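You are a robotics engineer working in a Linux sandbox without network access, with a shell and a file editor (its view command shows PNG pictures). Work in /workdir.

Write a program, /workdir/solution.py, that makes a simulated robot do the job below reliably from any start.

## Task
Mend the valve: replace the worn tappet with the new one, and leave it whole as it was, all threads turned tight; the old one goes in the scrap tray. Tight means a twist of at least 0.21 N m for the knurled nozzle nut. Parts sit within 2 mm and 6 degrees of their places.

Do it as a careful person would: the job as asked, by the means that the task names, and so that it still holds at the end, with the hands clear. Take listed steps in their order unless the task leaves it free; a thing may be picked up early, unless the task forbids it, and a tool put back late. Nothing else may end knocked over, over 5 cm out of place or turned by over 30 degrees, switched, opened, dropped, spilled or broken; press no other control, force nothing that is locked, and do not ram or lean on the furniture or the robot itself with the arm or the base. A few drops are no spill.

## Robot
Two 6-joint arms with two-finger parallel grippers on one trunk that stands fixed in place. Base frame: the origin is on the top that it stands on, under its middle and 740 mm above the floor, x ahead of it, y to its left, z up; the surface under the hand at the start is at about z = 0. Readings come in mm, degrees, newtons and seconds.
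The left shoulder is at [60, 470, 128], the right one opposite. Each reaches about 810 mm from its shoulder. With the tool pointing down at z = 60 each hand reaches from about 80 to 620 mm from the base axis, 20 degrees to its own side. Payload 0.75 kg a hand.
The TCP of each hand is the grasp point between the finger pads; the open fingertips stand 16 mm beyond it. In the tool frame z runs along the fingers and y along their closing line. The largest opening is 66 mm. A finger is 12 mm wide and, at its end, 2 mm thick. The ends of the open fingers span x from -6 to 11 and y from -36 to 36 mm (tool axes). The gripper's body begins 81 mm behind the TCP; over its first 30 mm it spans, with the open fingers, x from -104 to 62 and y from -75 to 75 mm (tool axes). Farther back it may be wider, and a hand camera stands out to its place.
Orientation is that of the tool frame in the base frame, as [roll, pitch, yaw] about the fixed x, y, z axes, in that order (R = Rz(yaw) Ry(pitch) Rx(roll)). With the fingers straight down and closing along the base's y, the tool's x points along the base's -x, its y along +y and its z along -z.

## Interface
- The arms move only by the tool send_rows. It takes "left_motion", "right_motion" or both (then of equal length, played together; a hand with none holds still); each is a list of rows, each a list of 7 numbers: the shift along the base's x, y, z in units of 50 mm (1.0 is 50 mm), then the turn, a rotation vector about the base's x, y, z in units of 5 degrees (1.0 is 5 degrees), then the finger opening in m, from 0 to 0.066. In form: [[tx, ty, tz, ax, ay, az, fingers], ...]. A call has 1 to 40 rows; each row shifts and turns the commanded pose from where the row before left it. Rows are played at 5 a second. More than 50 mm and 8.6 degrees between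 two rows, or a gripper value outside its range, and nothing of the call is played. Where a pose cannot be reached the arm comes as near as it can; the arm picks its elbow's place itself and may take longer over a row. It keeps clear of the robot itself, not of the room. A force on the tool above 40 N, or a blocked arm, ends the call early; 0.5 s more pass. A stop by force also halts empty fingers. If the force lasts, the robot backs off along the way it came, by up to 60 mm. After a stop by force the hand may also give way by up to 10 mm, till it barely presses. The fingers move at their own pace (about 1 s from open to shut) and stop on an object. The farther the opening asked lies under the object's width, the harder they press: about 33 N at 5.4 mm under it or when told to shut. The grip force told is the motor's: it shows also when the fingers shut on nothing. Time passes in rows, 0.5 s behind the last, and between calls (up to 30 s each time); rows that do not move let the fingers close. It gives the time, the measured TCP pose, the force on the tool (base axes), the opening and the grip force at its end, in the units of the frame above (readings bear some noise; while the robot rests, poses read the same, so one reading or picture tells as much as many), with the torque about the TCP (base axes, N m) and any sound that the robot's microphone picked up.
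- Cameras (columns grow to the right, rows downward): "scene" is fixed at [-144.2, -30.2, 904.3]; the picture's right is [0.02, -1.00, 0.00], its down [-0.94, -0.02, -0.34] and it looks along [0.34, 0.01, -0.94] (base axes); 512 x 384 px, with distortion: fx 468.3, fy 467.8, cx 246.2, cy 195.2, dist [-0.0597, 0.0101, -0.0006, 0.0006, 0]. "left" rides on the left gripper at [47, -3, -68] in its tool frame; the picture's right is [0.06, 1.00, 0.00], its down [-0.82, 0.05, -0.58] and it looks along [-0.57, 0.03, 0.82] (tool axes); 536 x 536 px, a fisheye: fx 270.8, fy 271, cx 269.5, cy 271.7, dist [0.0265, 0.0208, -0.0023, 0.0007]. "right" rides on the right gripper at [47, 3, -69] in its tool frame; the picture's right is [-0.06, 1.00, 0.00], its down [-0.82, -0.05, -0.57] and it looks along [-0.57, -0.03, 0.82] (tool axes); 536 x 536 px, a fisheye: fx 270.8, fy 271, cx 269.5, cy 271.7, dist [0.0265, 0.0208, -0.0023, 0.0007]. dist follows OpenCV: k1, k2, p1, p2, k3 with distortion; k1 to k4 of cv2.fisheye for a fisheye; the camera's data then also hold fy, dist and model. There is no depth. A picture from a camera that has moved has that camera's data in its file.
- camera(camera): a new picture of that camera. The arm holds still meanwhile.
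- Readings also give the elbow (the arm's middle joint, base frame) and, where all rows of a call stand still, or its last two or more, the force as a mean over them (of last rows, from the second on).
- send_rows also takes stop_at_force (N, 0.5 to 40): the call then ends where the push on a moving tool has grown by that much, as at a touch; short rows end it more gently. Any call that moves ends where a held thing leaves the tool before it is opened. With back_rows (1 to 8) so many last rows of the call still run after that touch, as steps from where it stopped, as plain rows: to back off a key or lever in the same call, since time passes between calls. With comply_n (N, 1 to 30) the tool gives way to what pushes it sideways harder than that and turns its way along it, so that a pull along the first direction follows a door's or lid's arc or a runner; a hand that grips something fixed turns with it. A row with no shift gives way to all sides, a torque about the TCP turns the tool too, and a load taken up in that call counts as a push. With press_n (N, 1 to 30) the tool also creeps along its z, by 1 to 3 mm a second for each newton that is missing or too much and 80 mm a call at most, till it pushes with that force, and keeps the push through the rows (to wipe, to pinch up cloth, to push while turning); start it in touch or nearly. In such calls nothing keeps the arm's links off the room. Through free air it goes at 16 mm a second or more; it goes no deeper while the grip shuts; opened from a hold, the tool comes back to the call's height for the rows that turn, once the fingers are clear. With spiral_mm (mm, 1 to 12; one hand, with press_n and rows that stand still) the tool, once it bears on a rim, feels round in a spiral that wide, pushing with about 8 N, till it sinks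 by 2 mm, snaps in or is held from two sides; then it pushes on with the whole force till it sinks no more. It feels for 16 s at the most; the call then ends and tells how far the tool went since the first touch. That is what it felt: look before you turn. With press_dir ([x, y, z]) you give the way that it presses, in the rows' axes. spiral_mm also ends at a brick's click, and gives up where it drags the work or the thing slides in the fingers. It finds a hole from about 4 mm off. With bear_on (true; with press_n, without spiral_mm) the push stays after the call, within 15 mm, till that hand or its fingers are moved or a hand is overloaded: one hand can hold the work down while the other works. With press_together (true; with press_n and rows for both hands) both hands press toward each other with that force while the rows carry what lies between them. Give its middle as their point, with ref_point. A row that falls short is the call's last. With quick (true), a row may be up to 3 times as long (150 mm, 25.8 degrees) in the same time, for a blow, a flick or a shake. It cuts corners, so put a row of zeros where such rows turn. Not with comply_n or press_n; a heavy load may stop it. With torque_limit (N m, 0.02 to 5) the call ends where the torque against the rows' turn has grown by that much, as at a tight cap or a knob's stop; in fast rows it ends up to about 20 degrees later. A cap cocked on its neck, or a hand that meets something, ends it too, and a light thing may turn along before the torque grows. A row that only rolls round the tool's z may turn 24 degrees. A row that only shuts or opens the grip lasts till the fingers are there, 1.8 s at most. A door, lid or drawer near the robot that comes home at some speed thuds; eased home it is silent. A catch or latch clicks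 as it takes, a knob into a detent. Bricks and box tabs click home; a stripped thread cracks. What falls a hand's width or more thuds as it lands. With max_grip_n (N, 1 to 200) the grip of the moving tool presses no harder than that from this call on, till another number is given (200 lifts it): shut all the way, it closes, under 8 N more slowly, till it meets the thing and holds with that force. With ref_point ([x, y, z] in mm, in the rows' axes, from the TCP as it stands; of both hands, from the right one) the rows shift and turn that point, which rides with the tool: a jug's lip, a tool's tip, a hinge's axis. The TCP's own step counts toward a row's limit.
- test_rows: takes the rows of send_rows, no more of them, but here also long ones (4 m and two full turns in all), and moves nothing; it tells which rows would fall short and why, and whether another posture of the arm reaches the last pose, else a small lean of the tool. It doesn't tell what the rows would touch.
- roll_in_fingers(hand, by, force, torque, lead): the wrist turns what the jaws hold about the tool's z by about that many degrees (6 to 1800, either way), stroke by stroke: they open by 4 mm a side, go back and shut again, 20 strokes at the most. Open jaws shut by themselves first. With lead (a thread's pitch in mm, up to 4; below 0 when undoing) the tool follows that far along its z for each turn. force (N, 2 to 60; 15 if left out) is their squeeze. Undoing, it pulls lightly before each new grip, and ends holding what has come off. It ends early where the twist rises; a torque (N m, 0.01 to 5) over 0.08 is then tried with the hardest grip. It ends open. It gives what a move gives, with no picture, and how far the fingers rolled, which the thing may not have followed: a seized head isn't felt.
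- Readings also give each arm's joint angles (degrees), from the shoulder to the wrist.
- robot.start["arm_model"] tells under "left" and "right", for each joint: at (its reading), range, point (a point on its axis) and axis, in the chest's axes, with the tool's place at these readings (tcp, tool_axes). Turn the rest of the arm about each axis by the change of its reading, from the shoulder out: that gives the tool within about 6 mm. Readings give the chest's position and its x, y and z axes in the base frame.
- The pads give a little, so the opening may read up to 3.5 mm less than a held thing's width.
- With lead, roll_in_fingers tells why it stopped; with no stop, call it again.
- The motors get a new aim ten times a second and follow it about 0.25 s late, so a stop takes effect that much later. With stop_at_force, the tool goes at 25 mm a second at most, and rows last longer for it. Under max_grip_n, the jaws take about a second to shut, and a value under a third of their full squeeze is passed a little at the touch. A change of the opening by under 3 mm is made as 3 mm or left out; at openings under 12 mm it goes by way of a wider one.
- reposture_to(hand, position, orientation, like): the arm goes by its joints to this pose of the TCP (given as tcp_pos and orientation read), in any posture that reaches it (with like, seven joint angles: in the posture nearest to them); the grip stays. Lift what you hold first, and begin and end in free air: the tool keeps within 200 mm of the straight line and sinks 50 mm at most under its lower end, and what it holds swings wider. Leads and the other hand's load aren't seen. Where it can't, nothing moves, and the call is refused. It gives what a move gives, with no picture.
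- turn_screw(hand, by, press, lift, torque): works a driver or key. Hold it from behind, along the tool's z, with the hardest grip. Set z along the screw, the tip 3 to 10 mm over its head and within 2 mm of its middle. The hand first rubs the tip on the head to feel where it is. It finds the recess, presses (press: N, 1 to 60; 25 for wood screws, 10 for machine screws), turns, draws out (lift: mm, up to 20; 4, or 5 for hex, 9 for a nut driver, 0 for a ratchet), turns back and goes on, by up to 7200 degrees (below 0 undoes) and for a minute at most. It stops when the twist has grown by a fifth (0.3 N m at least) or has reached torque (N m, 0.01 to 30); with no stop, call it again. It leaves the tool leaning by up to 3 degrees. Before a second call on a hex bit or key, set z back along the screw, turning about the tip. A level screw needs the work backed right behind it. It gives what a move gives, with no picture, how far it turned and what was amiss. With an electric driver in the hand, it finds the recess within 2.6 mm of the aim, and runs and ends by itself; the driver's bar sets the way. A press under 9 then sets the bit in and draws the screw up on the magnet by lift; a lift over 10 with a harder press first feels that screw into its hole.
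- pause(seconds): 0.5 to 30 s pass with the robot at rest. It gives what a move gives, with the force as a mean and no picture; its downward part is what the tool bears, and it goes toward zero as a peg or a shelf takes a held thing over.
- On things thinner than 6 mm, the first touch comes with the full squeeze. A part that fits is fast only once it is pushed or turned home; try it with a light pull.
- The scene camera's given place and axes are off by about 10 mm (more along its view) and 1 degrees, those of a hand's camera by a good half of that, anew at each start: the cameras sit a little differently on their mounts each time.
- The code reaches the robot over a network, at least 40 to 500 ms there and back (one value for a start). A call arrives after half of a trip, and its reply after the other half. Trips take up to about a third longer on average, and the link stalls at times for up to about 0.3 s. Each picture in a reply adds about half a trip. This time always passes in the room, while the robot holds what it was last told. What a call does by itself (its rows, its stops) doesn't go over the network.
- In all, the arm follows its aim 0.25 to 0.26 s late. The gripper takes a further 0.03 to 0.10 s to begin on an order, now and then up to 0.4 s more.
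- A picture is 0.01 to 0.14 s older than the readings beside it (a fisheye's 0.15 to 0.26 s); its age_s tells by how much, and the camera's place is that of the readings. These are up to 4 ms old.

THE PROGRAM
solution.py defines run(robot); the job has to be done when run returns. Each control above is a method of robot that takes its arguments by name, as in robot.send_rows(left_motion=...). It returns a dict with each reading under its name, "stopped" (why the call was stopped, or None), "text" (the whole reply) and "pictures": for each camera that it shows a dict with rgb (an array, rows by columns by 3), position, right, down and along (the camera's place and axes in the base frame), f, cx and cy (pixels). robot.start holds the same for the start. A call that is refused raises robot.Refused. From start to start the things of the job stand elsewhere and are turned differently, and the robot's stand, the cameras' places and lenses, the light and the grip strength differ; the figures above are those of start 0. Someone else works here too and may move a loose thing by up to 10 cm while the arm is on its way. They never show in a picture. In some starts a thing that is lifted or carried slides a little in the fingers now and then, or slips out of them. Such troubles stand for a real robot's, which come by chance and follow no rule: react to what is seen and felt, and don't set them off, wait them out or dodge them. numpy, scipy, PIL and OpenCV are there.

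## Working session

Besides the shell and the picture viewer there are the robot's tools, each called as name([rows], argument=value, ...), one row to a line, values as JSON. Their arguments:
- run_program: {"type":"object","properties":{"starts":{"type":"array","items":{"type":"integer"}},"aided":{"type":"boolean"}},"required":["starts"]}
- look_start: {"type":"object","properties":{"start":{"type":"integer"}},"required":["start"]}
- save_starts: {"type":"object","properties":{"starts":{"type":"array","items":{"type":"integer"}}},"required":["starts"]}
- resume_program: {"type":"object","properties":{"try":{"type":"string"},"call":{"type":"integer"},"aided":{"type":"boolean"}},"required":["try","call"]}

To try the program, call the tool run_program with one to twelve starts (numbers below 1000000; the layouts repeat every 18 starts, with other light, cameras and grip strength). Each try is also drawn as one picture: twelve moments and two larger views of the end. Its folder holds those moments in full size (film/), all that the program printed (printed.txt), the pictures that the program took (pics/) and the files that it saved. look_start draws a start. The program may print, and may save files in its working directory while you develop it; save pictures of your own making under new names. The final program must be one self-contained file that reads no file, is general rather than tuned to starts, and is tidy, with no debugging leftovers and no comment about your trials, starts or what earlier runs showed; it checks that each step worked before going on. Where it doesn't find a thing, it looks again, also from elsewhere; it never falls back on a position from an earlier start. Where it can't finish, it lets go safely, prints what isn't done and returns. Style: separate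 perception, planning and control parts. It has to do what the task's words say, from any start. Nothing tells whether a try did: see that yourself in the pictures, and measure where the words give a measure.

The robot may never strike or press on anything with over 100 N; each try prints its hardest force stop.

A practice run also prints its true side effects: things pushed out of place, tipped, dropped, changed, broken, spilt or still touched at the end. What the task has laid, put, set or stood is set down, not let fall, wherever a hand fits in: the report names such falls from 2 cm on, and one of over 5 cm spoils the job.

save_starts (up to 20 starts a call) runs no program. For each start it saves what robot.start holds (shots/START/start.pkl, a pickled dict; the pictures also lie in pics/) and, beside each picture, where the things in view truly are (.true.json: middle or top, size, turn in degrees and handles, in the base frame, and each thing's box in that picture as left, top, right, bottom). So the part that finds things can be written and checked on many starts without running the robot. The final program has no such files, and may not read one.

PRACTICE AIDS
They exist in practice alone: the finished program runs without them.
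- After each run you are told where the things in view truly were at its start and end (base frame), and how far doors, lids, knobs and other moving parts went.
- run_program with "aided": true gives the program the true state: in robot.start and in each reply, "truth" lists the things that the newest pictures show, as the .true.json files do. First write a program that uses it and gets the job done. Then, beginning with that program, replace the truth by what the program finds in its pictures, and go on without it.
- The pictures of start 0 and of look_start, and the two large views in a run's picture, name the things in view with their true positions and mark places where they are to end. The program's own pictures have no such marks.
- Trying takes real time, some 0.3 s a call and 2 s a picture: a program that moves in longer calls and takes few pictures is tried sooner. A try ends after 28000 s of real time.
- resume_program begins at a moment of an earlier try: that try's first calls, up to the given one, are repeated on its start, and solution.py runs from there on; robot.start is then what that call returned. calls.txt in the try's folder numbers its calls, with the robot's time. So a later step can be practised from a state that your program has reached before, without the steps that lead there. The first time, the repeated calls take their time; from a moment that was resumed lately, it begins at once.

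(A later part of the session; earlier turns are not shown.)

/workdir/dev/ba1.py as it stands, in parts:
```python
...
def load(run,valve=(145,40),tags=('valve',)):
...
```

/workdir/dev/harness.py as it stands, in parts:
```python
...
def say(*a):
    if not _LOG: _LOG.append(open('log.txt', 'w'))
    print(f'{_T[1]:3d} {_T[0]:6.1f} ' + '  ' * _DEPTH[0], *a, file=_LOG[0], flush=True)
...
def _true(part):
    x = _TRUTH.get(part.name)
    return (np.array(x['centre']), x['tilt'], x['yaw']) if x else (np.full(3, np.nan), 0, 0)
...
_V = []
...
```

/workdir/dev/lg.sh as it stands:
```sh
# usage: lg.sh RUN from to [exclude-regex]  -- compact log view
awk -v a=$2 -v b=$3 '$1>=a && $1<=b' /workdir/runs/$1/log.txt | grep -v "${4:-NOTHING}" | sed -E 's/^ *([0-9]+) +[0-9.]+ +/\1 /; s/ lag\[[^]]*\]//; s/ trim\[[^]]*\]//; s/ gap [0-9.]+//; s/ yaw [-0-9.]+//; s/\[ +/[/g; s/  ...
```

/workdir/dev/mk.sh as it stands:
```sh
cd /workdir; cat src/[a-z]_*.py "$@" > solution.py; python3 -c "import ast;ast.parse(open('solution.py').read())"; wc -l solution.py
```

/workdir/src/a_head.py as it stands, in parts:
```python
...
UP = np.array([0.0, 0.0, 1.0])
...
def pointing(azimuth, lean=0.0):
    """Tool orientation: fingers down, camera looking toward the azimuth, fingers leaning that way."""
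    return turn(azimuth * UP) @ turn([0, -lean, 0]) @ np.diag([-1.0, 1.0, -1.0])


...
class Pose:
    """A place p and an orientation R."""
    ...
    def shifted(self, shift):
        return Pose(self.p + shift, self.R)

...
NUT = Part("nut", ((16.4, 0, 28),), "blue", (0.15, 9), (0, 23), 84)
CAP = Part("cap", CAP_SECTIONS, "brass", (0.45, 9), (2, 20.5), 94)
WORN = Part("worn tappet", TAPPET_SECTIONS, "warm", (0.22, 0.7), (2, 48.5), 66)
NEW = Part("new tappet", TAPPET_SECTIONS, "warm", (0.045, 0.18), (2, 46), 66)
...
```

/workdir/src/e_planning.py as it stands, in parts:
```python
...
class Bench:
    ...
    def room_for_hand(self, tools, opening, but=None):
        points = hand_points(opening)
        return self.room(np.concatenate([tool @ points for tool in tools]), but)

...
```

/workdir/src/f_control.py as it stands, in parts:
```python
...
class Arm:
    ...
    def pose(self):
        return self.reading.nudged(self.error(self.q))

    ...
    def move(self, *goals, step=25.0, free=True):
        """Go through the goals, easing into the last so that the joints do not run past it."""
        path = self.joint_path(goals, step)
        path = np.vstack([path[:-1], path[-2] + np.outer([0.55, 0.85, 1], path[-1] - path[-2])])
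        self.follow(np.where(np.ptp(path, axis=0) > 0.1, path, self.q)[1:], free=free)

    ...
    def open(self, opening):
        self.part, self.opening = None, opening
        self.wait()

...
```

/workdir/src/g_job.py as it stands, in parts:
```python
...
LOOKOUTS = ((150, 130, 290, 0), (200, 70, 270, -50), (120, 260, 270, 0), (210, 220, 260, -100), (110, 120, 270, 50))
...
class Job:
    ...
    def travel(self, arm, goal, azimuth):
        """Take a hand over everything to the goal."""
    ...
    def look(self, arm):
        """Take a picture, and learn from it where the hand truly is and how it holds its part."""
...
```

run_program(starts=[0,3,6,17], aided=true)

```text
start 0: the program ran to its end; ended at 507 s after 319 calls; force stops 0; side effects: none; picture: runs/029_start0/film.png
truly, at the start (base frame, mm): new tappet middle [193.0, 190.0, 24.0], turned 178.0 degrees; brass nozzle cap middle [145.0, 40.0, 109.0], turned -90.0 degrees; knurled nozzle nut middle [145.0, 40.0, 98.0], turned -90.0 degrees; scrap tray top [135.0, -210.0, 4.0], turned -90.0 degrees; leaflet middle [368.0, -22.0, 133.0], turned -87.0 degrees; tappet block middle [135.0, 240.0, 17.0], turned -90.0 degrees; scrap tray middle [135.0, -210.0, 11.0], turned -90.0 degrees; seal kit carton middle [395.0, 500.0, 43.0], turned -94.0 degrees
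truly, at the end (base frame, mm): brass nozzle cap middle [145.0, 40.0, 109.0], turned -88.0 degrees; knurled nozzle nut middle [145.0, 40.0, 98.0], turned 117.0 degrees; worn tappet middle [137.0, -211.0, 11.0], turned -63.0 degrees; scrap tray top [135.0, -210.0, 4.0], turned -90.0 degrees; tappet block middle [135.0, 240.0, 17.0], turned -90.0 degrees; scrap tray middle [135.0, -210.0, 11.0], turned -90.0 degrees; seal kit carton middle [395.0, 500.0, 43.0], turned -94.0 degrees; leaflet middle [368.0, -22.0, 133.0], turned -87.0 degrees

start 3: the program ran to its end; ended at 511 s after 333 calls; force stops 0; side effects: none; picture: runs/029_start3/film.png
truly, at the start (base frame, mm): new tappet middle [191.0, 129.0, 24.0], turned 151.0 degrees; brass nozzle cap middle [145.0, 40.0, 109.0], turned -90.0 degrees; knurled nozzle nut middle [145.0, 40.0, 98.0], turned -90.0 degrees; scrap tray top [135.0, -210.0, 4.0], turned -90.0 degrees; leaflet middle [366.0, -30.0, 133.0], turned -90.0 degrees; tappet block middle [135.0, 240.0, 17.0], turned -90.0 degrees; scrap tray middle [135.0, -210.0, 11.0], turned -90.0 degrees; seal kit carton middle [395.0, 500.0, 43.0], turned -94.0 degrees
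truly, at the end (base frame, mm): brass nozzle cap middle [145.0, 40.0, 109.0], turned -88.0 degrees; knurled nozzle nut middle [145.0, 40.0, 98.0], turned 117.0 degrees; worn tappet middle [133.0, -216.0, 11.0], turned -63.0 degrees; scrap tray top [135.0, -210.0, 4.0], turned -90.0 degrees; tappet block middle [135.0, 240.0, 17.0], turned -90.0 degrees; scrap tray middle [135.0, -210.0, 11.0], turned -90.0 degrees; seal kit carton middle [395.0, 500.0, 43.0], turned -94.0 degrees; leaflet middle [366.0, -30.0, 133.0], turned -90.0 degrees

start 6: the program ran to its end; ended at 509 s after 319 calls; force stops 0; side effects: none; picture: runs/029_start6/film.png
truly, at the start (base frame, mm): new tappet middle [37.0, -91.0, 24.0], turned -66.0 degrees; brass nozzle cap middle [95.0, 40.0, 109.0], turned -90.0 degrees; knurled nozzle nut middle [95.0, 40.0, 98.0], turned -90.0 degrees; scrap tray top [85.0, -210.0, 4.0], turned -90.0 degrees; leaflet middle [290.0, 13.0, 133.0], turned -89.0 degrees; scrap tray middle [85.0, -210.0, 11.0], turned -90.0 degrees; tappet block middle [85.0, 240.0, 17.0], turned -90.0 degrees
truly, at the end (base frame, mm): brass nozzle cap middle [94.0, 40.0, 109.0], turned -90.0 degrees; knurled nozzle nut middle [95.0, 40.0, 98.0], turned 107.0 degrees; worn tappet middle [81.0, -212.0, 11.0], turned -60.0 degrees; scrap tray top [85.0, -210.0, 4.0], turned -90.0 degrees; tappet block middle [85.0, 240.0, 17.0], turned -90.0 degrees; scrap tray middle [85.0, -210.0, 11.0], turned -90.0 degrees; seal kit carton middle [345.0, 500.0, 43.0], turned -94.0 degrees; leaflet middle [290.0, 13.0, 133.0], turned -89.0 degrees

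start 17: the program ran to its end; ended at 501 s after 350 calls; force stops 0; side effects: none; picture: runs/029_start17/film.png
truly, at the start (base frame, mm): new tappet middle [163.0, -117.0, 24.0], turned -141.0 degrees; brass nozzle cap middle [145.0, 40.0, 109.0], turned -90.0 degrees; knurled nozzle nut middle [145.0, 40.0, 98.0], turned -90.0 degrees; scrap tray top [135.0, -210.0, 4.0], turned -90.0 degrees; leaflet middle [350.0, 125.0, 133.0], turned -92.0 degrees; scrap tray middle [135.0, -210.0, 11.0], turned -90.0 degrees; tappet block middle [135.0, 240.0, 17.0], turned -90.0 degrees
truly, at the end (base frame, mm): brass nozzle cap middle [146.0, 40.0, 109.0], turned -86.0 degrees; knurled nozzle nut middle [145.0, 40.0, 98.0], turned 119.0 degrees; worn tappet middle [136.0, -217.0, 11.0], turned -62.0 degrees; scrap tray top [135.0, -210.0, 4.0], turned -90.0 degrees; tappet block middle [135.0, 240.0, 17.0], turned -90.0 degrees; scrap tray middle [135.0, -210.0, 11.0], turned -90.0 degrees; leaflet middle [350.0, 125.0, 133.0], turned -92.0 degrees; seal kit carton middle [395.0, 500.0, 43.0], turned -94.0 degrees
```

```bash
cd /workdir; grep -H "!! MOVED\|!! STOP\|raises" runs/029*/log.txt | cut -c6-190
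```

```text
029_start0/log.txt:149  240.6    !! MOVED worn tappet [135.0, -209.0, 22.0] 49 -> [137.0, -211.0, 11.0] 83
029_start0/log.txt:288  463.6    !! STOPPED stopped in row 21 (left hand): the torque grew by the amount asked; the commanded pose is now the measured one
029_start17/log.txt:152  231.8    !! MOVED worn tappet [133.0, -211.0, 23.0] 45 -> [136.0, -217.0, 11.0] 83
029_start17/log.txt:319  462.1    !! STOPPED stopped in row 20 (left hand): the torque grew by the amount asked; the commanded pose is now the measured one
029_start3/log.txt:156  244.1    !! MOVED worn tappet [133.0, -213.0, 22.0] 47 -> [133.0, -216.0, 11.0] 83
029_start3/log.txt:304  473.1    !! STOPPED stopped in row 19 (left hand): the torque grew by the amount asked; the commanded pose is now the measured one
029_start6/log.txt:153  250.9    !! MOVED worn tappet [81.0, -212.0, 24.0] 42 -> [81.0, -212.0, 11.0] 83
029_start6/log.txt:302  481.7    !! STOPPED stopped in row 19 (left hand): the torque grew by the amount asked; the commanded pose is now the measured one
```

```bash
cd /workdir && grep "put_on\|tighten" runs/029_start3/log.txt; W=190 sh dev/lg.sh 029_start3 205 262 "move\|reach\|fit \|EXTRA" | sed 's/tcp.*az/az/' | head -70
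```

```text
169  262.1  put_on left -60 94.0 94.0 66 7
208  310.1  put_on right 0 114 104.0 94 5
240  355.5    put_on left 80 124 108.0 90.3 9
305  474.2    tighten left
205 settle 2 [0.3 0.4 0.3 0.1 -0.5 -0.1] r F[1.9 4.7 -3.6] T-0.02 az0
206 grasp True r F[0.1 1.4 1.1] T-0.07 az0 | cap low[140.0 -89.7 0.] tilt 0.3 true-est[-0.0 0.6 1.] truetilt 0 [1.6 0.0 20.5]
208 look #23 [-0.53 -7.25 2.1 0.89 0.14 0.01] 31 0.89 r F[0.3 0.9 -5.5] T-0.05 az-0 | cap low[140.7 -90.0 24.3] tilt 0.6 true-est[-0.8 0.9 0.7] truetilt
208 put_on right 0 114 104.0 94 5
210 look #24 [0.24 0.07 -0.16 -0.01 0.03 0.04] 103 0.89 r F[1.5 6.8 1.9] T0.05 az0 | cap low[144.5 39.2 133.3] tilt 0.3 true-est[-0.6 -0.2 -0.3] truetilt 
214 settle 4 [-0.1 0.4 0.0 -0.4 -0.1 0.4] r F[1.4 8.7 1.1] T0.0 az-0 | cap low[145.1 39.6 118.] tilt 0.4 true-est[-1.1 0.5 0.] truetilt 1
215 step r F[-2.3 -5.0 -0.7] T0.0 az1 | cap low[144.6 39.6 111.1] tilt 0.5 true-est[-0.7 0.3 -0.1] truetilt 0
216 step r F[-0.3 1.0 3.5] T0.0 az1 | cap low[144.7 39.0 108.3] tilt 0.7 true-est[-0.8 -0.2 0.7] truetilt 1
216 slide 0.3 2 [0.3 1.0 -0.3 0.6 -0.3 -1.4] r F[-0.3 1.0 3.5] T0.0 az1 | cap low[144.7 39.0 108.3] tilt 0.7 true-est[-0.8 -0.2 0.7] truetilt 1
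217 look #25 [-0.15 -0.2 0.64 0.04 -0.01 0.] 96 0.88 r F[-0.3 1.0 3.5] T0.0 az1 | cap low[144.1 39.1 109.2] tilt 0.7 true-est[-0.2 -0.2 -1.2] truetilt 1
219 settle 2 [-0.4 -0.2 -0.2 0.5 -0.0 -0.7] r F[0.2 1.7 -0.2] T-0.04 az1 | cap low[145.4 40.2 108.2] tilt 0.5 true-est[-0.4 -0.3 -1.2] truetilt 1
220 step r F[-1.3 -5.7 -0.9] T-0.02 az1 | cap low[145.4 39.3 103.1] tilt 1.2 true-est[-0.5 0.4 -1.1] truetilt 1
221 step r F[0.2 1.0 1.9] T0.0 az1 | cap low[145.3 39.7 97.1] tilt 1.6 true-est[-0.4 -0.2 -1.1] truetilt 2
222 step r F[-0.3 0.8 6.4] T-0.02 az2 | cap low[144.9 40.2 95.1] tilt 1.7 true-est[-0.0 0.4 -1.1] truetilt 2
223 step r F[0.9 1.3 7.7] T0.03 az2 | cap low[145.0 40.2 95.1] tilt 1.6 true-est[-0.1 0.4 -1.1] truetilt 2
224 step r F[0.8 0.7 8.6] T-0.01 az2 | cap low[145.0 40.2 95.] tilt 1.6 true-est[-0.1 0.4 -1.] truetilt 2
224 slide 3.5 5 [-0.0 -0.2 -3.5 1.6 -0.3 -1.9] r F[0.8 0.7 8.6] T-0.01 az2 | cap low[145.0 40.2 95.] tilt 1.6 true-est[-0.1 0.4 -1.] truetilt 2
224 let_go right
227 look #26 [-0.3 0.42 -0.32 -0.1 -0.16 -0.] 103 0.88 r F[0.7 1.4 -3.8] T-0.04 az1
227 fetch nut
227 pick left nut
227 rest right
232 look #27 [0.13 0.31 -0.61 -0.32 0.08 -0.11] 91 0.86 l F[0.4 -0.9 3.0] T-0.02 az-165
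232 spot nut True [53.8 95.2 0.] (array([54. 95. 14.]) 0)
233 settle 0 [0.7 -1.2 1.4 -0.4 0.1 0.2] l F[-0.8 0.8 3.7] T-0.04 az-165
234 look #28 [0.2 0.02 0.62 -0.07 0.34 0.05] 64 0.96 l F[-0.8 0.8 3.7] T-0.04 az-165
234 spot nut True [53.3 95.2 0.] (array([54. 95. 14.]) 0)
237 settle 2 [0.1 0.0 0.4 0.1 -0.0 -0.1] l F[-0.1 -6.4 -1.9] T-0.02 az-165
238 grasp True l F[-0.4 -6.1 0.5] T0.01 az-165 | nut low[53.3 95.1 0.] tilt 0.1 true-est[0.7 0.9 -0.] truetilt 0 [0.1 -0.0 22.8]
240 look #29 [-0.14 0.03 -0.14 -0.07 -0.08 0.07] 60 0.94 l F[-0.2 -1.3 -4.5] T0.04 az-165 | nut low[52.7 96.1 24.4] tilt 0.1 true-est[1.3 -0.1 0.6] truetil
240 screw_on left
240 put_on left 80 124 108.0 90.3 9
243 look #30 [-0.05 -0.24 0.17 0.01 -0.17 -0.06] 97 0.92 l F[-0.2 -0.5 1.0] T-0.02 az79 | nut low[145.5 40.6 136.9] tilt 0.1 true-est[-0.5 -0.5 0.1] truet
244 settle 1 [0.5 -0.4 0.7 -1.2 -0.3 0.4] l F[-0.3 3.0 -1.0] T0.02 az80 | nut low[144.5 40.4 127.3] tilt 1.3 true-est[0.4 -1.1 -0.2] truetilt 2
245 step l F[-0.3 1.2 -0.1] T0.04 az78 | nut low[144.3 40.4 122.6] tilt 1.8 true-est[0.5 -1.0 -0.6] truetilt 2
246 step l F[0.0 2.3 2.4] T-0.01 az79 | nut low[145.3 40.7 117.4] tilt 2.5 true-est[0.6 -1.1 -0.4] truetilt 3
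247 step l F[-0.5 0.6 1.8] T-0.06 az80 | nut low[145.4 39.1 112.8] tilt 2.8 true-est[0.5 -0.5 -0.8] truetilt 3
247 slide 0.8 3 [-0.5 0.9 -0.8 -2.7 -0.4 0.1] l F[-0.5 0.6 1.8] T-0.06 az80 | nut low[145.4 39.1 112.8] tilt 2.8 true-est[0.5 -0.5 -0.8] truetilt 3
248 look #31 [0.04 0.12 0.88 -0.15 -0.1 -0.16] 101 0.99 l F[-0.5 0.6 1.8] T-0.06 az80 | nut low[146.1 39.4 112.2] tilt 2.5 true-est[-0.2 -0.7 -0.1] truet
254 settle 6 [-0.1 0.5 -0.7 0.5 0.1 -0.7] l F[0.3 -1.5 -1.9] T-0.02 az81 | nut low[145.1 39.5 112.7] tilt 0.6 true-est[-0.1 -0.6 -0.7] truetilt 0
255 step l F[-1.8 3.3 0.2] T-0.01 az81 | nut low[144.8 39.4 107.6] tilt 0.1 true-est[0.2 -0.4 -0.6] truetilt 1
256 step l F[0.2 0.2 1.1] T-0.04 az80 | nut low[145.1 39.9 102.5] tilt 0.8 true-est[-0.1 -0.7 -0.5] truetilt 1
257 step l F[-1.2 4.7 -1.0] T0.02 az79 | nut low[145.0 39.8 97.6] tilt 1.4 true-est[-0.1 -0.5 -0.6] truetilt 2
258 step l F[-0.4 3.8 0.2] T-0.01 az79 | nut low[144.9 40.2 92.1] tilt 2.1 true-est[-0.1 0.3 -0.1] truetilt 3
259 step l F[-0.5 3.7 7.9] T0.05 az78 | nut low[144.9 40.5 90.8] tilt 2.4 true-est[0.0 0.1 -0.8] truetilt 0
260 step l F[-2.8 7.9 6.2] T-0.05 az79 | nut low[144.9 40.5 90.8] tilt 2.3 true-est[0.0 0.1 -0.8] truetilt 0
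261 step l F[-1.9 7.5 10.6] T-0.06 az79 | nut low[144.9 40.5 90.7] tilt 2.3 true-est[0.0 0.1 -0.7] truetilt 0
261 slide 2.9 7 [0.2 -0.5 -2.9 -2.3 -0.6 1.3] l F[-1.9 7.5 10.6] T-0.06 az79 | nut low[144.9 40.5 90.7] tilt 2.3 true-est[0.0 0.1 -0.7] truetilt 0
262 roll -165 l F[-1.4 5.2 8.2] T0.02 az-85 | nut low[145.2 38.7 88.5] tilt 3.3 true-est[-0.3 2.1 0.5] truetilt 0
```

```bash
cd /workdir && python3 - <<'E'
import pickle,numpy as np
for s in (0,3,6,17):
    C,S=pickle.load(open(f'/workdir/runs/029_start{s}/calls.pkl','rb'))
    print(s,[(c[2]['left_wrist_torque'][2],c[2]['left_joint angles'][6]) for c in C[-34:] if c[0]=='send_rows' and len(c[1].get('left_motion',[]))==2 and c[2]['left_finger_force']>10])
    print('  run',[c[2]['left_wrist_torque'][2] for c in C if 'torque_limit' in c[1]], [c[2]['left_finger_force'] for c in C if 'torque_limit' in c[1]][:2])
E
```

```text
0 [(-0.05, 158.8), (0.03, 109.5), (0.28, 108.8), (0.29, 106.4), (0.21, 103.1), (0.22, 100.7), (0.04, 96.7), (0.19, 95.3), (0.27, 93.8), (0.39, 91.9), (0.47, 90.1)]
  run [0.09, 0.01, 0.04, 0.03, 0.02, 0.02, 0.04, 0.03, -0.33] [33.5, 32.6]
3 [(0.04, 160.2), (0.0, 109.0), (0.33, 108.6), (0.29, 105.8), (0.23, 102.8), (0.21, 100.1), (0.14, 97.3), (0.19, 95.0), (0.25, 93.2), (0.41, 91.4)]
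  run [0.02, 0.02, 0.02, 0.01, 0.05, 0.05, 0.04, 0.06, -0.31] [33.0, 33.4]
6 [(-0.04, 165.3), (0.02, 165.5), (0.07, 165.0), (0.06, 116.0), (0.34, 115.8), (0.46, 113.6)]
  run [0.01, 0.01, 0.01, 0.08, 0.04, 0.04, 0.04, 0.02, -0.33] [33.5, 33.2]
17 [(-0.01, 158.6), (-0.04, 108.6), (0.1, 106.9), (0.14, 104.7), (0.15, 102.6), (0.21, 100.3), (0.28, 98.0), (0.31, 95.8), (0.34, 93.1), (0.39, 91.0), (0.46, 89.2)]
  run [0.07, 0.09, 0.08, 0.07, 0.05, 0.11, 0.08, 0.08, -0.15] [33.0, 33.7]
```

```bash
cd /workdir && cat > dev/photo.py <<'E'
def _photos(job, parts):
    for arm in job.arms:
        arm.part = None
    arm = job.working; arm.move(arm.pose.shifted(60 * UP)); arm.open(66); job.nut_home = False
    for arm in job.arms:
        for x, y, z, azimuth in LOOKOUTS[:3]:
            job.travel(arm, Pose((x, arm.side * y, z), pointing(arm.side * azimuth)), arm.side * azimuth); job.look(arm)
    for part in parts:
        c = job.bench.fixture @ (_true(part)[0] - _V[0]); say('photo', part.name, _true(part))
        if not (20 < c[0] < 260 and abs(c[1]) < 330): continue
        arm = job.left if c[1] > -20 else job.right
        for h, az in ((150, 0), (150, -90), (100, -90), (100, -30)):
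            goal = Pose((c[0], c[1], max(h, c[2] + 60)), pointing(az * arm.side))
            if job.bench.room_for_hand([goal], 66, part) > 5: job.travel(arm, goal, az * arm.side); job.look(arm)
_jobrun = Job.run
def _jobrun2(job):
    try: _jobrun(job)
    except Setback as e:
        print('SETBACK', e)
        _photos(job, [p for p in (NUT, CAP, WORN, NEW) if f'the {p.name} has left' in str(e)])
Job.run = _jobrun2
E
sh dev/mk.sh dev/harness.py dev/photo.py
```

```text
1586 solution.py
```

run_program(starts=[19,20,22,23,25,26,27,28,29,30,31,32], aided=true)

```text
start 19: the program ran to its end; ended at 583 s after 406 calls; force stops 0; side effects: none; picture: runs/030_start19/film.png
truly, at the start (base frame, mm): new tappet middle [78.0, 139.0, 24.0], turned 78.0 degrees; brass nozzle cap middle [95.0, 40.0, 109.0], turned -90.0 degrees; knurled nozzle nut middle [95.0, 40.0, 98.0], turned -90.0 degrees; scrap tray top [85.0, -210.0, 4.0], turned -90.0 degrees; leaflet middle [302.0, 70.0, 133.0], turned -90.0 degrees; tappet block middle [85.0, 240.0, 17.0], turned -90.0 degrees; scrap tray middle [85.0, -210.0, 11.0], turned -90.0 degrees; seal kit carton middle [345.0, 500.0, 43.0], turned -94.0 degrees
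truly, at the end (base frame, mm): brass nozzle cap middle [94.0, 39.0, 109.0], turned -86.0 degrees; knurled nozzle nut middle [95.0, 40.0, 98.0], turned 114.0 degrees; worn tappet middle [80.0, -203.0, 11.0], turned -42.0 degrees; scrap tray top [85.0, -210.0, 4.0], turned -90.0 degrees; tappet block middle [85.0, 240.0, 17.0], turned -90.0 degrees; scrap tray middle [85.0, -210.0, 11.0], turned -90.0 degrees; leaflet middle [302.0, 70.0, 133.0], turned -90.0 degrees; seal kit carton middle [345.0, 500.0, 43.0], turned -94.0 degrees

start 20: the program ran to its end; ended at 496 s after 424 calls; force stops 0; side effects: none; picture: runs/030_start20/film.png
truly, at the start (base frame, mm): new tappet middle [174.0, -71.0, 24.0], turned 136.0 degrees; brass nozzle cap middle [145.0, 40.0, 109.0], turned -90.0 degrees; knurled nozzle nut middle [145.0, 40.0, 98.0], turned -90.0 degrees; scrap tray top [135.0, -210.0, 4.0], turned -90.0 degrees; leaflet middle [358.0, 95.0, 133.0], turned -85.0 degrees; tappet block middle [135.0, 240.0, 17.0], turned -90.0 degrees; scrap tray middle [135.0, -210.0, 11.0], turned -90.0 degrees
truly, at the end (base frame, mm): brass nozzle cap middle [145.0, 40.0, 109.0], turned -89.0 degrees; knurled nozzle nut middle [147.0, 34.0, 115.0], turned 95.0 degrees; worn tappet middle [123.0, -183.0, 11.0], turned 102.0 degrees; scrap tray top [135.0, -210.0, 4.0], turned -90.0 degrees; tappet block middle [135.0, 240.0, 17.0], turned -90.0 degrees; scrap tray middle [135.0, -210.0, 11.0], turned -90.0 degrees; leaflet middle [358.0, 95.0, 133.0], turned -85.0 degrees; seal kit carton middle [395.0, 500.0, 43.0], turned -94.0 degrees
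SETBACK the nut does not go on

start 22: the program ran to its end; ended at 182 s after 113 calls; force stops 0; side effects: none; picture: runs/030_start22/film.png
truly, at the start (base frame, mm): new tappet middle [22.0, 172.0, 24.0], turned 94.0 degrees; brass nozzle cap middle [145.0, 40.0, 109.0], turned -90.0 degrees; knurled nozzle nut middle [145.0, 40.0, 98.0], turned -90.0 degrees; scrap tray top [135.0, -210.0, 4.0], turned -90.0 degrees; leaflet middle [322.0, 5.0, 133.0], turned -92.0 degrees; tappet block middle [135.0, 240.0, 17.0], turned -90.0 degrees; scrap tray middle [135.0, -210.0, 11.0], turned -90.0 degrees; seal kit carton middle [395.0, 500.0, 43.0], turned -94.0 degrees
truly, at the end (base frame, mm): new tappet middle [22.0, 172.0, 24.0], turned 94.0 degrees; brass nozzle cap middle [145.0, 39.0, 109.0], turned -89.0 degrees; knurled nozzle nut middle [145.0, 40.0, 104.0], turned 128.0 degrees; scrap tray top [135.0, -210.0, 4.0], turned -90.0 degrees; leaflet middle [322.0, 5.0, 133.0], turned -92.0 degrees; tappet block middle [135.0, 240.0, 17.0], turned -90.0 degrees; scrap tray middle [135.0, -210.0, 11.0], turned -90.0 degrees
SETBACK the nut has left the fingers

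start 23: the program ran to its end; ended at 507 s after 369 calls; force stops 0; side effects: none; picture: runs/030_start23/film.png
truly, at the start (base frame, mm): new tappet middle [128.0, 156.0, 24.0], turned 8.0 degrees; brass nozzle cap middle [145.0, 40.0, 109.0], turned -90.0 degrees; knurled nozzle nut middle [145.0, 40.0, 98.0], turned -90.0 degrees; scrap tray top [135.0, -210.0, 4.0], turned -90.0 degrees; leaflet middle [349.0, -9.0, 133.0], turned -96.0 degrees; tappet block middle [135.0, 240.0, 17.0], turned -90.0 degrees; scrap tray middle [135.0, -210.0, 11.0], turned -90.0 degrees; seal kit carton middle [395.0, 500.0, 43.0], turned -94.0 degrees
truly, at the end (base frame, mm): brass nozzle cap middle [145.0, 40.0, 109.0], turned -89.0 degrees; knurled nozzle nut middle [145.0, 40.0, 98.0], turned 107.0 degrees; worn tappet middle [117.0, -178.0, 11.0], turned 108.0 degrees; scrap tray top [135.0, -210.0, 4.0], turned -90.0 degrees; tappet block middle [135.0, 240.0, 17.0], turned -90.0 degrees; scrap tray middle [135.0, -210.0, 11.0], turned -90.0 degrees; seal kit carton middle [395.0, 500.0, 43.0], turned -94.0 degrees; leaflet middle [349.0, -9.0, 133.0], turned -96.0 degrees

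start 25: the program ran to its end; ended at 625 s after 399 calls; force stops 0; side effects: none; picture: runs/030_start25/film.png
truly, at the start (base frame, mm): new tappet middle [76.0, 243.0, 24.0], turned -32.0 degrees; brass nozzle cap middle [145.0, 40.0, 109.0], turned -90.0 degrees; knurled nozzle nut middle [145.0, 40.0, 98.0], turned -90.0 degrees; scrap tray top [135.0, -210.0, 4.0], turned -90.0 degrees; tappet block middle [135.0, 240.0, 17.0], turned -90.0 degrees; leaflet middle [313.0, -16.0, 133.0], turned -90.0 degrees; seal kit carton middle [395.0, 500.0, 43.0], turned -94.0 degrees; scrap tray middle [135.0, -210.0, 11.0], turned -90.0 degrees
truly, at the end (base frame, mm): brass nozzle cap middle [145.0, 40.0, 109.0], turned -90.0 degrees; knurled nozzle nut middle [145.0, 40.0, 98.0], turned 108.0 degrees; worn tappet middle [133.0, -208.0, 11.0], turned -61.0 degrees; scrap tray top [135.0, -210.0, 4.0], turned -90.0 degrees; tappet block middle [135.0, 240.0, 17.0], turned -90.0 degrees; scrap tray middle [135.0, -210.0, 11.0], turned -90.0 degrees; leaflet middle [313.0, -16.0, 133.0], turned -90.0 degrees; seal kit carton middle [395.0, 500.0, 43.0], turned -94.0 degrees

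start 26: the program ran to its end; ended at 506 s after 369 calls; force stops 0; side effects: none; picture: runs/030_start26/film.png
truly, at the start (base frame, mm): new tappet middle [161.0, 164.0, 24.0], turned 111.0 degrees; brass nozzle cap middle [145.0, 40.0, 109.0], turned -90.0 degrees; knurled nozzle nut middle [145.0, 40.0, 98.0], turned -90.0 degrees; scrap tray top [135.0, -210.0, 4.0], turned -90.0 degrees; leaflet middle [332.0, 75.0, 133.0], turned -97.0 degrees; tappet block middle [135.0, 240.0, 17.0], turned -90.0 degrees; scrap tray middle [135.0, -210.0, 11.0], turned -90.0 degrees; seal kit carton middle [395.0, 500.0, 43.0], turned -94.0 degrees
truly, at the end (base frame, mm): brass nozzle cap middle [145.0, 40.0, 109.0], turned -45.0 degrees; knurled nozzle nut middle [145.0, 40.0, 98.0], turned -69.0 degrees; worn tappet middle [134.0, -221.0, 11.0], turned -64.0 degrees; scrap tray top [135.0, -210.0, 4.0], turned -90.0 degrees; tappet block middle [135.0, 240.0, 17.0], turned -90.0 degrees; scrap tray middle [135.0, -210.0, 11.0], turned -90.0 degrees; leaflet middle [332.0, 75.0, 133.0], turned -97.0 degrees; seal kit carton middle [395.0, 500.0, 43.0], turned -94.0 degrees

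start 27: the program ran to its end; ended at 511 s after 333 calls; force stops 0; side effects: none; picture: runs/030_start27/film.png
truly, at the start (base frame, mm): new tappet middle [82.0, 127.0, 24.0], turned 107.0 degrees; brass nozzle cap middle [145.0, 40.0, 109.0], turned -90.0 degrees; knurled nozzle nut middle [145.0, 40.0, 98.0], turned -90.0 degrees; scrap tray top [135.0, -210.0, 4.0], turned -90.0 degrees; leaflet middle [329.0, 97.0, 133.0], turned -96.0 degrees; tappet block middle [135.0, 240.0, 17.0], turned -90.0 degrees; scrap tray middle [135.0, -210.0, 11.0], turned -90.0 degrees; seal kit carton middle [395.0, 500.0, 43.0], turned -94.0 degrees
truly, at the end (base frame, mm): new tappet middle [145.0, 40.0, 90.0], turned 59.0 degrees; brass nozzle cap middle [217.0, -164.0, 15.0], turned -109.0 degrees; knurled nozzle nut middle [43.0, 217.0, 14.0], turned 31.0 degrees; worn tappet middle [131.0, -209.0, 11.0], turned -61.0 degrees; scrap tray top [135.0, -210.0, 4.0], turned -90.0 degrees; tappet block middle [135.0, 240.0, 17.0], turned -90.0 degrees; scrap tray middle [135.0, -210.0, 11.0], turned -90.0 degrees; leaflet middle [329.0, 97.0, 133.0], turned -96.0 degrees; seal kit carton middle [395.0, 500.0, 43.0], turned -94.0 degrees; masking tape middle [-192.0, -340.0, 13.0], turned -92.0 degrees
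SETBACK the cap does not go on

start 28: the program ran to its end; ended at 411 s after 228 calls; force stops 0; side effects: none; picture: runs/030_start28/film.png
truly, at the start (base frame, mm): new tappet middle [198.0, 72.0, 24.0], turned 40.0 degrees; brass nozzle cap middle [145.0, 40.0, 109.0], turned -90.0 degrees; knurled nozzle nut middle [145.0, 40.0, 98.0], turned -90.0 degrees; scrap tray top [135.0, -210.0, 4.0], turned -90.0 degrees; leaflet middle [347.0, 4.0, 133.0], turned -85.0 degrees; tappet block middle [135.0, 240.0, 17.0], turned -90.0 degrees; scrap tray middle [135.0, -210.0, 11.0], turned -90.0 degrees; seal kit carton middle [395.0, 500.0, 43.0], turned -94.0 degrees
truly, at the end (base frame, mm): new tappet middle [198.0, 72.0, 24.0], turned 40.0 degrees; brass nozzle cap middle [144.0, -75.0, 15.0], turned -132.0 degrees; knurled nozzle nut middle [53.0, 88.0, 14.0], turned -122.0 degrees; worn tappet middle [133.0, -207.0, 11.0], turned -60.0 degrees; scrap tray top [135.0, -210.0, 4.0], turned -90.0 degrees; scrap tray middle [135.0, -210.0, 11.0], turned -90.0 degrees; tappet block middle [135.0, 240.0, 17.0], turned -90.0 degrees; leaflet middle [347.0, 4.0, 133.0], turned -85.0 degrees
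Not done: the new tappet cannot be picked up.

start 29: the program ran to its end; ended at 233 s after 112 calls; force stops 0; side effects: none; picture: runs/030_start29/film.png
truly, at the start (base frame, mm): new tappet middle [142.0, 155.0, 24.0], turned -91.0 degrees; brass nozzle cap middle [145.0, 40.0, 109.0], turned -90.0 degrees; knurled nozzle nut middle [145.0, 40.0, 98.0], turned -90.0 degrees; scrap tray top [135.0, -210.0, 4.0], turned -90.0 degrees; leaflet middle [367.0, 48.0, 133.0], turned -91.0 degrees; tappet block middle [135.0, 240.0, 17.0], turned -90.0 degrees; scrap tray middle [135.0, -210.0, 11.0], turned -90.0 degrees; seal kit carton middle [395.0, 500.0, 43.0], turned -94.0 degrees
truly, at the end (base frame, mm): brass nozzle cap middle [145.0, 40.0, 109.0], turned -90.0 degrees; knurled nozzle nut middle [45.0, 105.0, 14.0], turned 60.0 degrees; scrap tray top [135.0, -210.0, 4.0], turned -90.0 degrees; tappet block middle [135.0, 240.0, 17.0], turned -90.0 degrees; scrap tray middle [135.0, -210.0, 11.0], turned -90.0 degrees; leaflet middle [367.0, 48.0, 133.0], turned -91.0 degrees
SETBACK the nut has left the fingers

start 30: the program ran to its end; ended at 192 s after 115 calls; force stops 0; side effects: none; picture: runs/030_start30/film.png
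truly, at the start (base frame, mm): new tappet middle [209.0, 184.0, 24.0], turned -16.0 degrees; brass nozzle cap middle [145.0, 40.0, 109.0], turned -90.0 degrees; knurled nozzle nut middle [145.0, 40.0, 98.0], turned -90.0 degrees; scrap tray top [135.0, -210.0, 4.0], turned -90.0 degrees; leaflet middle [349.0, 124.0, 133.0], turned -86.0 degrees; tappet block middle [135.0, 240.0, 17.0], turned -90.0 degrees; scrap tray middle [135.0, -210.0, 11.0], turned -90.0 degrees; seal kit carton middle [395.0, 500.0, 43.0], turned -94.0 degrees
truly, at the end (base frame, mm): new tappet middle [209.0, 184.0, 24.0], turned -16.0 degrees; brass nozzle cap middle [145.0, 40.0, 109.0], turned -90.0 degrees; knurled nozzle nut middle [43.0, 105.0, 14.0], turned -31.0 degrees; scrap tray top [135.0, -210.0, 4.0], turned -90.0 degrees; tappet block middle [135.0, 240.0, 17.0], turned -90.0 degrees; scrap tray middle [135.0, -210.0, 11.0], turned -90.0 degrees; leaflet middle [349.0, 124.0, 133.0], turned -86.0 degrees
SETBACK the nut has left the fingers

start 31: the program ran to its end; ended at 487 s after 347 calls; force stops 0; side effects: none; picture: runs/030_start31/film.png
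truly, at the start (base frame, mm): new tappet middle [30.0, 261.0, 24.0], turned -55.0 degrees; brass nozzle cap middle [145.0, 40.0, 109.0], turned -90.0 degrees; knurled nozzle nut middle [145.0, 40.0, 98.0], turned -90.0 degrees; scrap tray top [135.0, -210.0, 4.0], turned -90.0 degrees; leaflet middle [350.0, -38.0, 133.0], turned -85.0 degrees; seal kit carton middle [395.0, 500.0, 43.0], turned -94.0 degrees; scrap tray middle [135.0, -210.0, 11.0], turned -90.0 degrees; tappet block middle [135.0, 240.0, 17.0], turned -90.0 degrees
truly, at the end (base frame, mm): brass nozzle cap middle [146.0, 39.0, 109.0], turned -91.0 degrees; knurled nozzle nut middle [145.0, 40.0, 98.0], turned 112.0 degrees; worn tappet middle [137.0, -213.0, 11.0], turned -64.0 degrees; scrap tray top [135.0, -210.0, 4.0], turned -90.0 degrees; tappet block middle [135.0, 240.0, 17.0], turned -90.0 degrees; scrap tray middle [135.0, -210.0, 11.0], turned -90.0 degrees; seal kit carton middle [395.0, 500.0, 43.0], turned -94.0 degrees; leaflet middle [350.0, -38.0, 133.0], turned -85.0 degrees

start 32: the program ran to its end; ended at 492 s after 367 calls; force stops 0; side effects: none; picture: runs/030_start32/film.png
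truly, at the start (base frame, mm): new tappet middle [170.0, 168.0, 24.0], turned -105.0 degrees; brass nozzle cap middle [145.0, 40.0, 109.0], turned -90.0 degrees; knurled nozzle nut middle [145.0, 40.0, 98.0], turned -90.0 degrees; scrap tray top [135.0, -210.0, 4.0], turned -90.0 degrees; leaflet middle [348.0, 41.0, 133.0], turned -86.0 degrees; tappet block middle [135.0, 240.0, 17.0], turned -90.0 degrees; scrap tray middle [135.0, -210.0, 11.0], turned -90.0 degrees; seal kit carton middle [395.0, 500.0, 43.0], turned -94.0 degrees
truly, at the end (base frame, mm): new tappet middle [145.0, 40.0, 90.0], turned -127.0 degrees; brass nozzle cap middle [166.0, -118.0, 11.0], turned -61.0 degrees; knurled nozzle nut middle [43.0, 104.0, 14.0], turned -42.0 degrees; worn tappet middle [126.0, -205.0, 11.0], turned -59.0 degrees; scrap tray top [135.0, -212.0, 4.0], turned -90.0 degrees; tappet block middle [135.0, 240.0, 17.0], turned -90.0 degrees; scrap tray middle [135.0, -212.0, 11.0], turned -90.0 degrees; leaflet middle [348.0, 41.0, 133.0], turned -86.0 degrees; seal kit carton middle [395.0, 500.0, 43.0], turned -94.0 degrees; masking tape middle [-192.0, -340.0, 13.0], turned -92.0 degrees
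SETBACK the cap does not go on
```

```bash
cd /workdir; grep -H "!! MOVED\|!! STOP\|raises" runs/030*/log.txt | grep -v "torque grew\|11.0\] 83" | cut -c10-170 | sed 's/log.txt://; s/  */ /g'
```

```text
start20/409 467.1 raises Setback('the nut does not go on')
start20/409 467.1 raises Setback('the nut does not go on')
start20/410 468.7 !! MOVED nut [145.0, 32.0, 134.0] 25 -> [145.0, 30.0, 196.0] 25
start20/411 470.1 !! MOVED nut [145.0, 30.0, 196.0] 25 -> [147.0, 34.0, 115.0] 30
start22/ 87 133.3 !! STOPPED stopped in row 5 (left hand): the held thing left the tool; the commanded pose is now the measured one
start22/ 87 133.3 raises Setback('the nut has left the fingers')
start26/225 306.9 !! MOVED cap [145.0, -80.0, 15.0] 0 -> [77.0, -84.0, 15.0] 0
start27/317 469.7 raises Setback('the cap does not go on')
start27/318 471.6 !! MOVED cap [147.0, 37.0, 119.0] 0 -> [147.0, 37.0, 178.0] 1
start27/319 473.3 !! MOVED cap [147.0, 37.0, 178.0] 1 -> [217.0, -164.0, 15.0] 0
start28/228 410.6 raises Failure('the new tappet cannot be picked up')
start29/ 86 170.5 !! STOPPED stopped in row 21 (left hand): the held thing left the tool; the commanded pose is now the measured one
start29/ 86 170.5 raises Setback('the nut has left the fingers')
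start30/ 89 140.6 !! STOPPED stopped in row 33 (left hand): the held thing left the tool; the commanded pose is now the measured one
start30/ 89 140.6 raises Setback('the nut has left the fingers')
start32/351 454.1 raises Setback('the cap does not go on')
start32/352 455.9 !! MOVED cap [145.0, 37.0, 123.0] 0 -> [145.0, 35.0, 182.0] 0
start32/353 457.4 !! MOVED cap [145.0, 35.0, 182.0] 0 -> [166.0, -118.0, 11.0] 90
```

```bash
cd /workdir && cat > dev/held.sh <<'E'
# usage: held.sh RUN from to -- compact: call, action, force, est low, est tilt, true-est, true tilt
awk -v a=$2 -v b=$3 '$1>=a && $1<=b' /workdir/runs/$1/log.txt | grep -v "${4:-NOTHING}" | sed -E 's/^ *([0-9]+) +[0-9.]+ +/\1 /; s/ lag\[[^]]*\]//; s/ trim\[[^]]*\]//; s/ yaw [-0-9.]+//; s/ tcp\[[^]]*\]//; s/ tilt\[[^]]*\]//; s/ T[-0-9.]+//; s/\[ +/[/g; s/ +\]/]/g; s/  +/ /g; s/\. /.0 /g; s/, / /g; s/^([0-9]+ (move|settle|slide|look)[^[]*)\[[^]]*\]/\1/; s/true-est/d/; s/truetilt/tt/; s/ gap//; s/ \| [a-z ]*low/ /' | cut -c1-${W:-150}
E
grep "put_on\|pick" runs/030_start20/log.txt; sh dev/held.sh 030_start20 232 275 "step"; echo; grep "put_on\|pick" runs/030_start27/log.txt;  sh dev/held.sh 030_start27 196 225
```

```text
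165  238.0    pick right new tappet
177  251.8  put_on right 60 94.0 94.0 66 7
223  292.5    pick right cap
233  305.3  put_on right 0 114 104.0 94 5
251  322.4    pick left nut
263  345.6    put_on left 80 124 108.0 90.3 9
232 move 1  r F[0.3 1.3 -3.3] 20.0 az0 [67.6 -76.7 23.5] tilt 0.6 d[-0.6 2.5 0.5] tt 1
233 fit cap [-0.7 -0.1 -0.2 -0.0 0.4 0.] 37 0.8
233 look #24  0 0.0 r F[0.3 1.3 -3.3] 20.0 az0 [67.9 -76.7 23.5] tilt 0.7 d[-1.0 2.6 0.5] tt 1
233 put_on right 0 114 104.0 94 5
234 move 1  r F[1.4 8.4 2.4] 20.0 az0 [145.2 40.1 133.1] tilt 0.3 d[-0.2 -0.1 -1.1] tt 1
235 fit cap [0.2 0.0 -0.5 -0.0 0.0 0.] 36 0.78
235 look #25  106 0.93 r F[1.4 8.4 2.4] 20.0 az0 [144.8 40.1 133.6] tilt 0.3 d[0.2 -0.1 -1.6] tt 1
236 move 1  r F[1.2 1.2 2.9] 20.0 az0 [144.7 38.3 115.3] tilt 0.3 d[0.3 0.6 -1.3] tt 0
239 settle 4  r F[-1.1 -3.9 -0.1] 20.0 az-0 [145.0 39.5 118.2] tilt 0.3 d[-0.0 0.6 -1.2] tt 0
241 slide -2.3 2  r F[-1.3 -8.3 -1.1] 20.0 az0 [145.0 39.0 105.7] tilt 1.1 d[-0.1 0.7 -1.7] tt 1
242 fit cap [-0.1 -0.1 0.1 0.0 -0.1 -0.] 36 0.75
242 look #26  88 0.91 r F[-1.3 -8.3 -1.1] 20.0 az0 [145.0 38.9 105.7] tilt 1.1 d[-0.1 0.8 -1.7] tt 1
243 settle 1  r F[1.2 11.0 0.3] 20.0 az0 [145.1 40.3 108.4] tilt 0.4 d[-0.2 0.6 -1.4] tt 1
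248 slide 4.3 5  r F[-2.7 -9.2 6.0] 20.0 az1 [145.3 40.8 95.8] tilt 1.6 d[-0.4 -0.2 -1.8] tt 2
248 let_go right
250 move 1  r F[-2.0 -10.4 -2.9] 35.9 az1
251 look #27  104 0.92 r F[-2.0 -10.4 -2.9] 35.9 az1
251 fetch nut
251 pick left nut
251 rest right
252 move 1  r F[1.7 3.8 3.0] 35.9 az0
254 !! EXTRA {'every row is in reach': ''}
254 reaches True
255 move 1  l F[0.3 -0.7 2.9] 47.3 az-164
256 look #28  90 0.96 l F[0.3 -0.7 2.9] 47.3 az-164
256 fit nut [0.1 3.0 -0.5 -0.0 0.1 0.] 77 0.85
256 spot nut True [50.5 87.9 0.] (array([51. 88. 14.]) 0)
257 move 1  l F[-0.3 -1.5 2.1] 47.3 az-165
257 settle 0  l F[-0.3 -1.5 2.1] 47.3 az-165
258 look #29  57 0.95 l F[-0.3 -1.5 2.1] 47.3 az-165
258 fit nut [-0.4 -0.8 0.6 0.0 0.1 -0.] 79 0.87
258 spot nut True [50.1 87.0 0.] (array([51. 88. 14.]) 0)
259 move 1  l F[-0.1 -0.8 2.4] 47.3 az-165
260 settle 1  l F[0.9 -0.5 1.7] 47.3 az-165
261 grasp True l F[0.7 0.3 -0.2] 31.2 az-165 [50.0 87.2 0.] tilt 0.2 d[1.9 -0.2 -0.] tt 0 [-1.5 0.0 22.3]
262 move 1  l F[-0.1 -1.8 -4.3] 31.2 az-165 [50.2 87.9 22.9] tilt 0.5 d[1.8 0.2 0.1] tt 0
263 fit nut [-0.5 0.1 -0.5 -0.0 0.2 -0.] 48 0.96
263 look #30  54 0.95 l F[-0.1 -1.8 -4.3] 31.2 az-165 [50.7 87.3 23.9] tilt 0.7 d[1.3 0.8 -0.9] tt 0
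263 screw_on left
263 put_on left 80 124 108.0 90.3 9
265 move 2  l F[0.8 -0.9 2.9] 31.2 az80 [144.3 39.6 136.8] tilt 0.4 d[-0.3 -1.4 -0.8] tt 1
266 fit nut [0.2 0.1 -0.2 -0.0 0.0 -0.] 50 1.0
266 look #31  97 0.95 l F[0.8 -0.9 2.9] 31.2 az80 [144.1 38.7 137.2] tilt 0.3 d[-0.1 -0.6 -1.2] tt 1
268 settle 2  l F[0.8 -4.3 1.9] 31.2 az80 [144.8 40.4 127.2] tilt 0.3 d[0.3 -1.4 -0.2] tt 1
271 slide 0.5 3  l F[-1.2 4.9 -1.2] 31.2 az80 [144.6 40.2 112.5] tilt 1.9 d[-0.6 -0.8 -0.5] tt 2
272 fit nut [-0.1 0.0 0.0 -0.0 0.0 -0.] 47 0.94
272 look #32  83 0.98 l F[-1.2 4.9 -1.2] 31.2 az80 [144.7 39.7 112.8] tilt 1.9 d[-0.7 -0.2 -0.7] tt 2

143  256.2    pick left new tappet
153  275.2    pick left new tappet
165  291.7  put_on left -60 94.0 94.0 66 7
187  318.7    pick right cap
199  341.1  put_on right 0 114 104.0 94 5
196 settle 1  r F[1.4 7.4 -1.2] 35.5 az45
197 grasp True r F[1.3 4.3 0.2] 20.2 az45 [139.3 -80.6 -0.] tilt 0.2 d[-1.3 1.6 0.] tt 1 [0.8 0.0 20.2]
198 move 1  r F[0.0 0.4 -5.1] 20.2 az45 [138.8 -81.2 23.4] tilt 0.3 d[-0.8 2.2 0.6] tt 1
199 fit cap [-1.4 -0.2 -0.9 -0.1 0.3 -0.] 36 0.77
199 look #26  6 0.75 r F[0.0 0.4 -5.1] 20.2 az45 [139.4 -81.1 24.3] tilt 0.6 d[-1.6 2.0 -0.3] tt 1
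199 put_on right 0 114 104.0 94 5
200 move 1  r F[2.1 12.3 1.8] 19.6 az-0 [145.6 40.4 129.9] tilt 0.3 d[-0.6 -0.3 -0.9] tt 1
201 fit cap [0.3 -0.0 -0.4 -0.0 -0.2 -0.] 25 0.54
201 look #27  110 0.95 r F[2.1 12.3 1.8] 19.6 az-0 [145.1 39.9 129.9] tilt 0.4 d[-0.0 0.2 -0.9] tt 1
202 settle 1  r F[-0.7 0.7 1.3] 19.6 az-1 [145.4 39.9 118.6] tilt 1.0 d[-0.4 -0.2 -1.6] tt 1
203 step r F[-0.1 0.2 1.4] 19.6 az-2 [146.0 39.8 112.9] tilt 1.6 d[0.1 -0.2 -1.9] tt 2
204 step r F[-0.3 -2.0 1.5] 19.6 az-1 [145.0 39.3 107.9] tilt 2.0 d[-0.0 0.2 -1.9] tt 2
204 slide -0.1 2  r F[-0.3 -2.0 1.5] 19.6 az-1 [145.0 39.3 107.9] tilt 2.0 d[-0.0 0.2 -1.9] tt 2
205 fit cap [0.2 0.1 -0.3 -0.0 0.2 -0.] 26 0.59
205 look #28  94 0.87 r F[-0.3 -2.0 1.5] 19.6 az-1 [144.3 39.2 107.3] tilt 2.1 d[0.5 0.2 -2.3] tt 2
211 settle 6  r F[0.4 10.4 -0.4] 19.6 az-1 [144.9 41.0 110.] tilt 1.2 d[0.1 0.7 -2.] tt 1
212 step r F[0.1 0.3 2.1] 19.6 az-0 [144.9 40.6 107.3] tilt 1.6 d[0.0 -0.0 -2.3] tt 2
213 step r F[0.1 -0.7 2.0] 19.6 az-0 [144.8 40.1 103.5] tilt 2.1 d[0.1 0.4 -2.5] tt 2
214 step r F[-2.0 -10.4 -3.3] 19.6 az-0 [144.7 38.9 96.7] tilt 3.2 d[0.2 0.3 -1.7] tt 3
215 step r F[-1.2 -3.6 7.2] 19.6 az-1 [144.9 39.8 96.7] tilt 2.9 d[-0.0 0.5 -1.7] tt 3
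216 step r F[-0.2 -10.1 4.6] 19.6 az-1 [144.9 39.9 96.7] tilt 2.9 d[-0.0 0.4 -1.7] tt 3
216 slide 5.2 5  r F[-0.2 -10.1 4.6] 19.6 az-1 [144.9 39.9 96.7] tilt 2.9 d[-0.0 0.4 -1.7] tt 3
217 step r F[1.2 12.6 0.8] 19.6 az-0 [144.8 40.5 100.4] tilt 2.3 d[0.1 -0.1 -2.3] tt 2
218 step r F[1.5 6.0 -2.8] 19.6 az-0 [144.6 39.2 103.1] tilt 2.3 d[0.3 0.2 -2.1] tt 2
219 step r F[1.8 10.7 -0.5] 19.6 az-1 [144.7 40.3 109.3] tilt 1.5 d[0.2 0.4 -2.3] tt 2
219 slide -1.3 3  r F[1.8 10.7 -0.5] 19.6 az-1 [144.7 40.3 109.3] tilt 1.5 d[0.2 0.4 -2.3] tt 2
220 fit cap [0.1 0.0 -0.2 -0.0 -0.0 0.] 25 0.57
220 look #29  102 0.93 r F[1.8 10.7 -0.5] 19.6 az-1 [144.6 40.4 109.5] tilt 1.5 d[0.4 0.3 -2.5] tt 2
```

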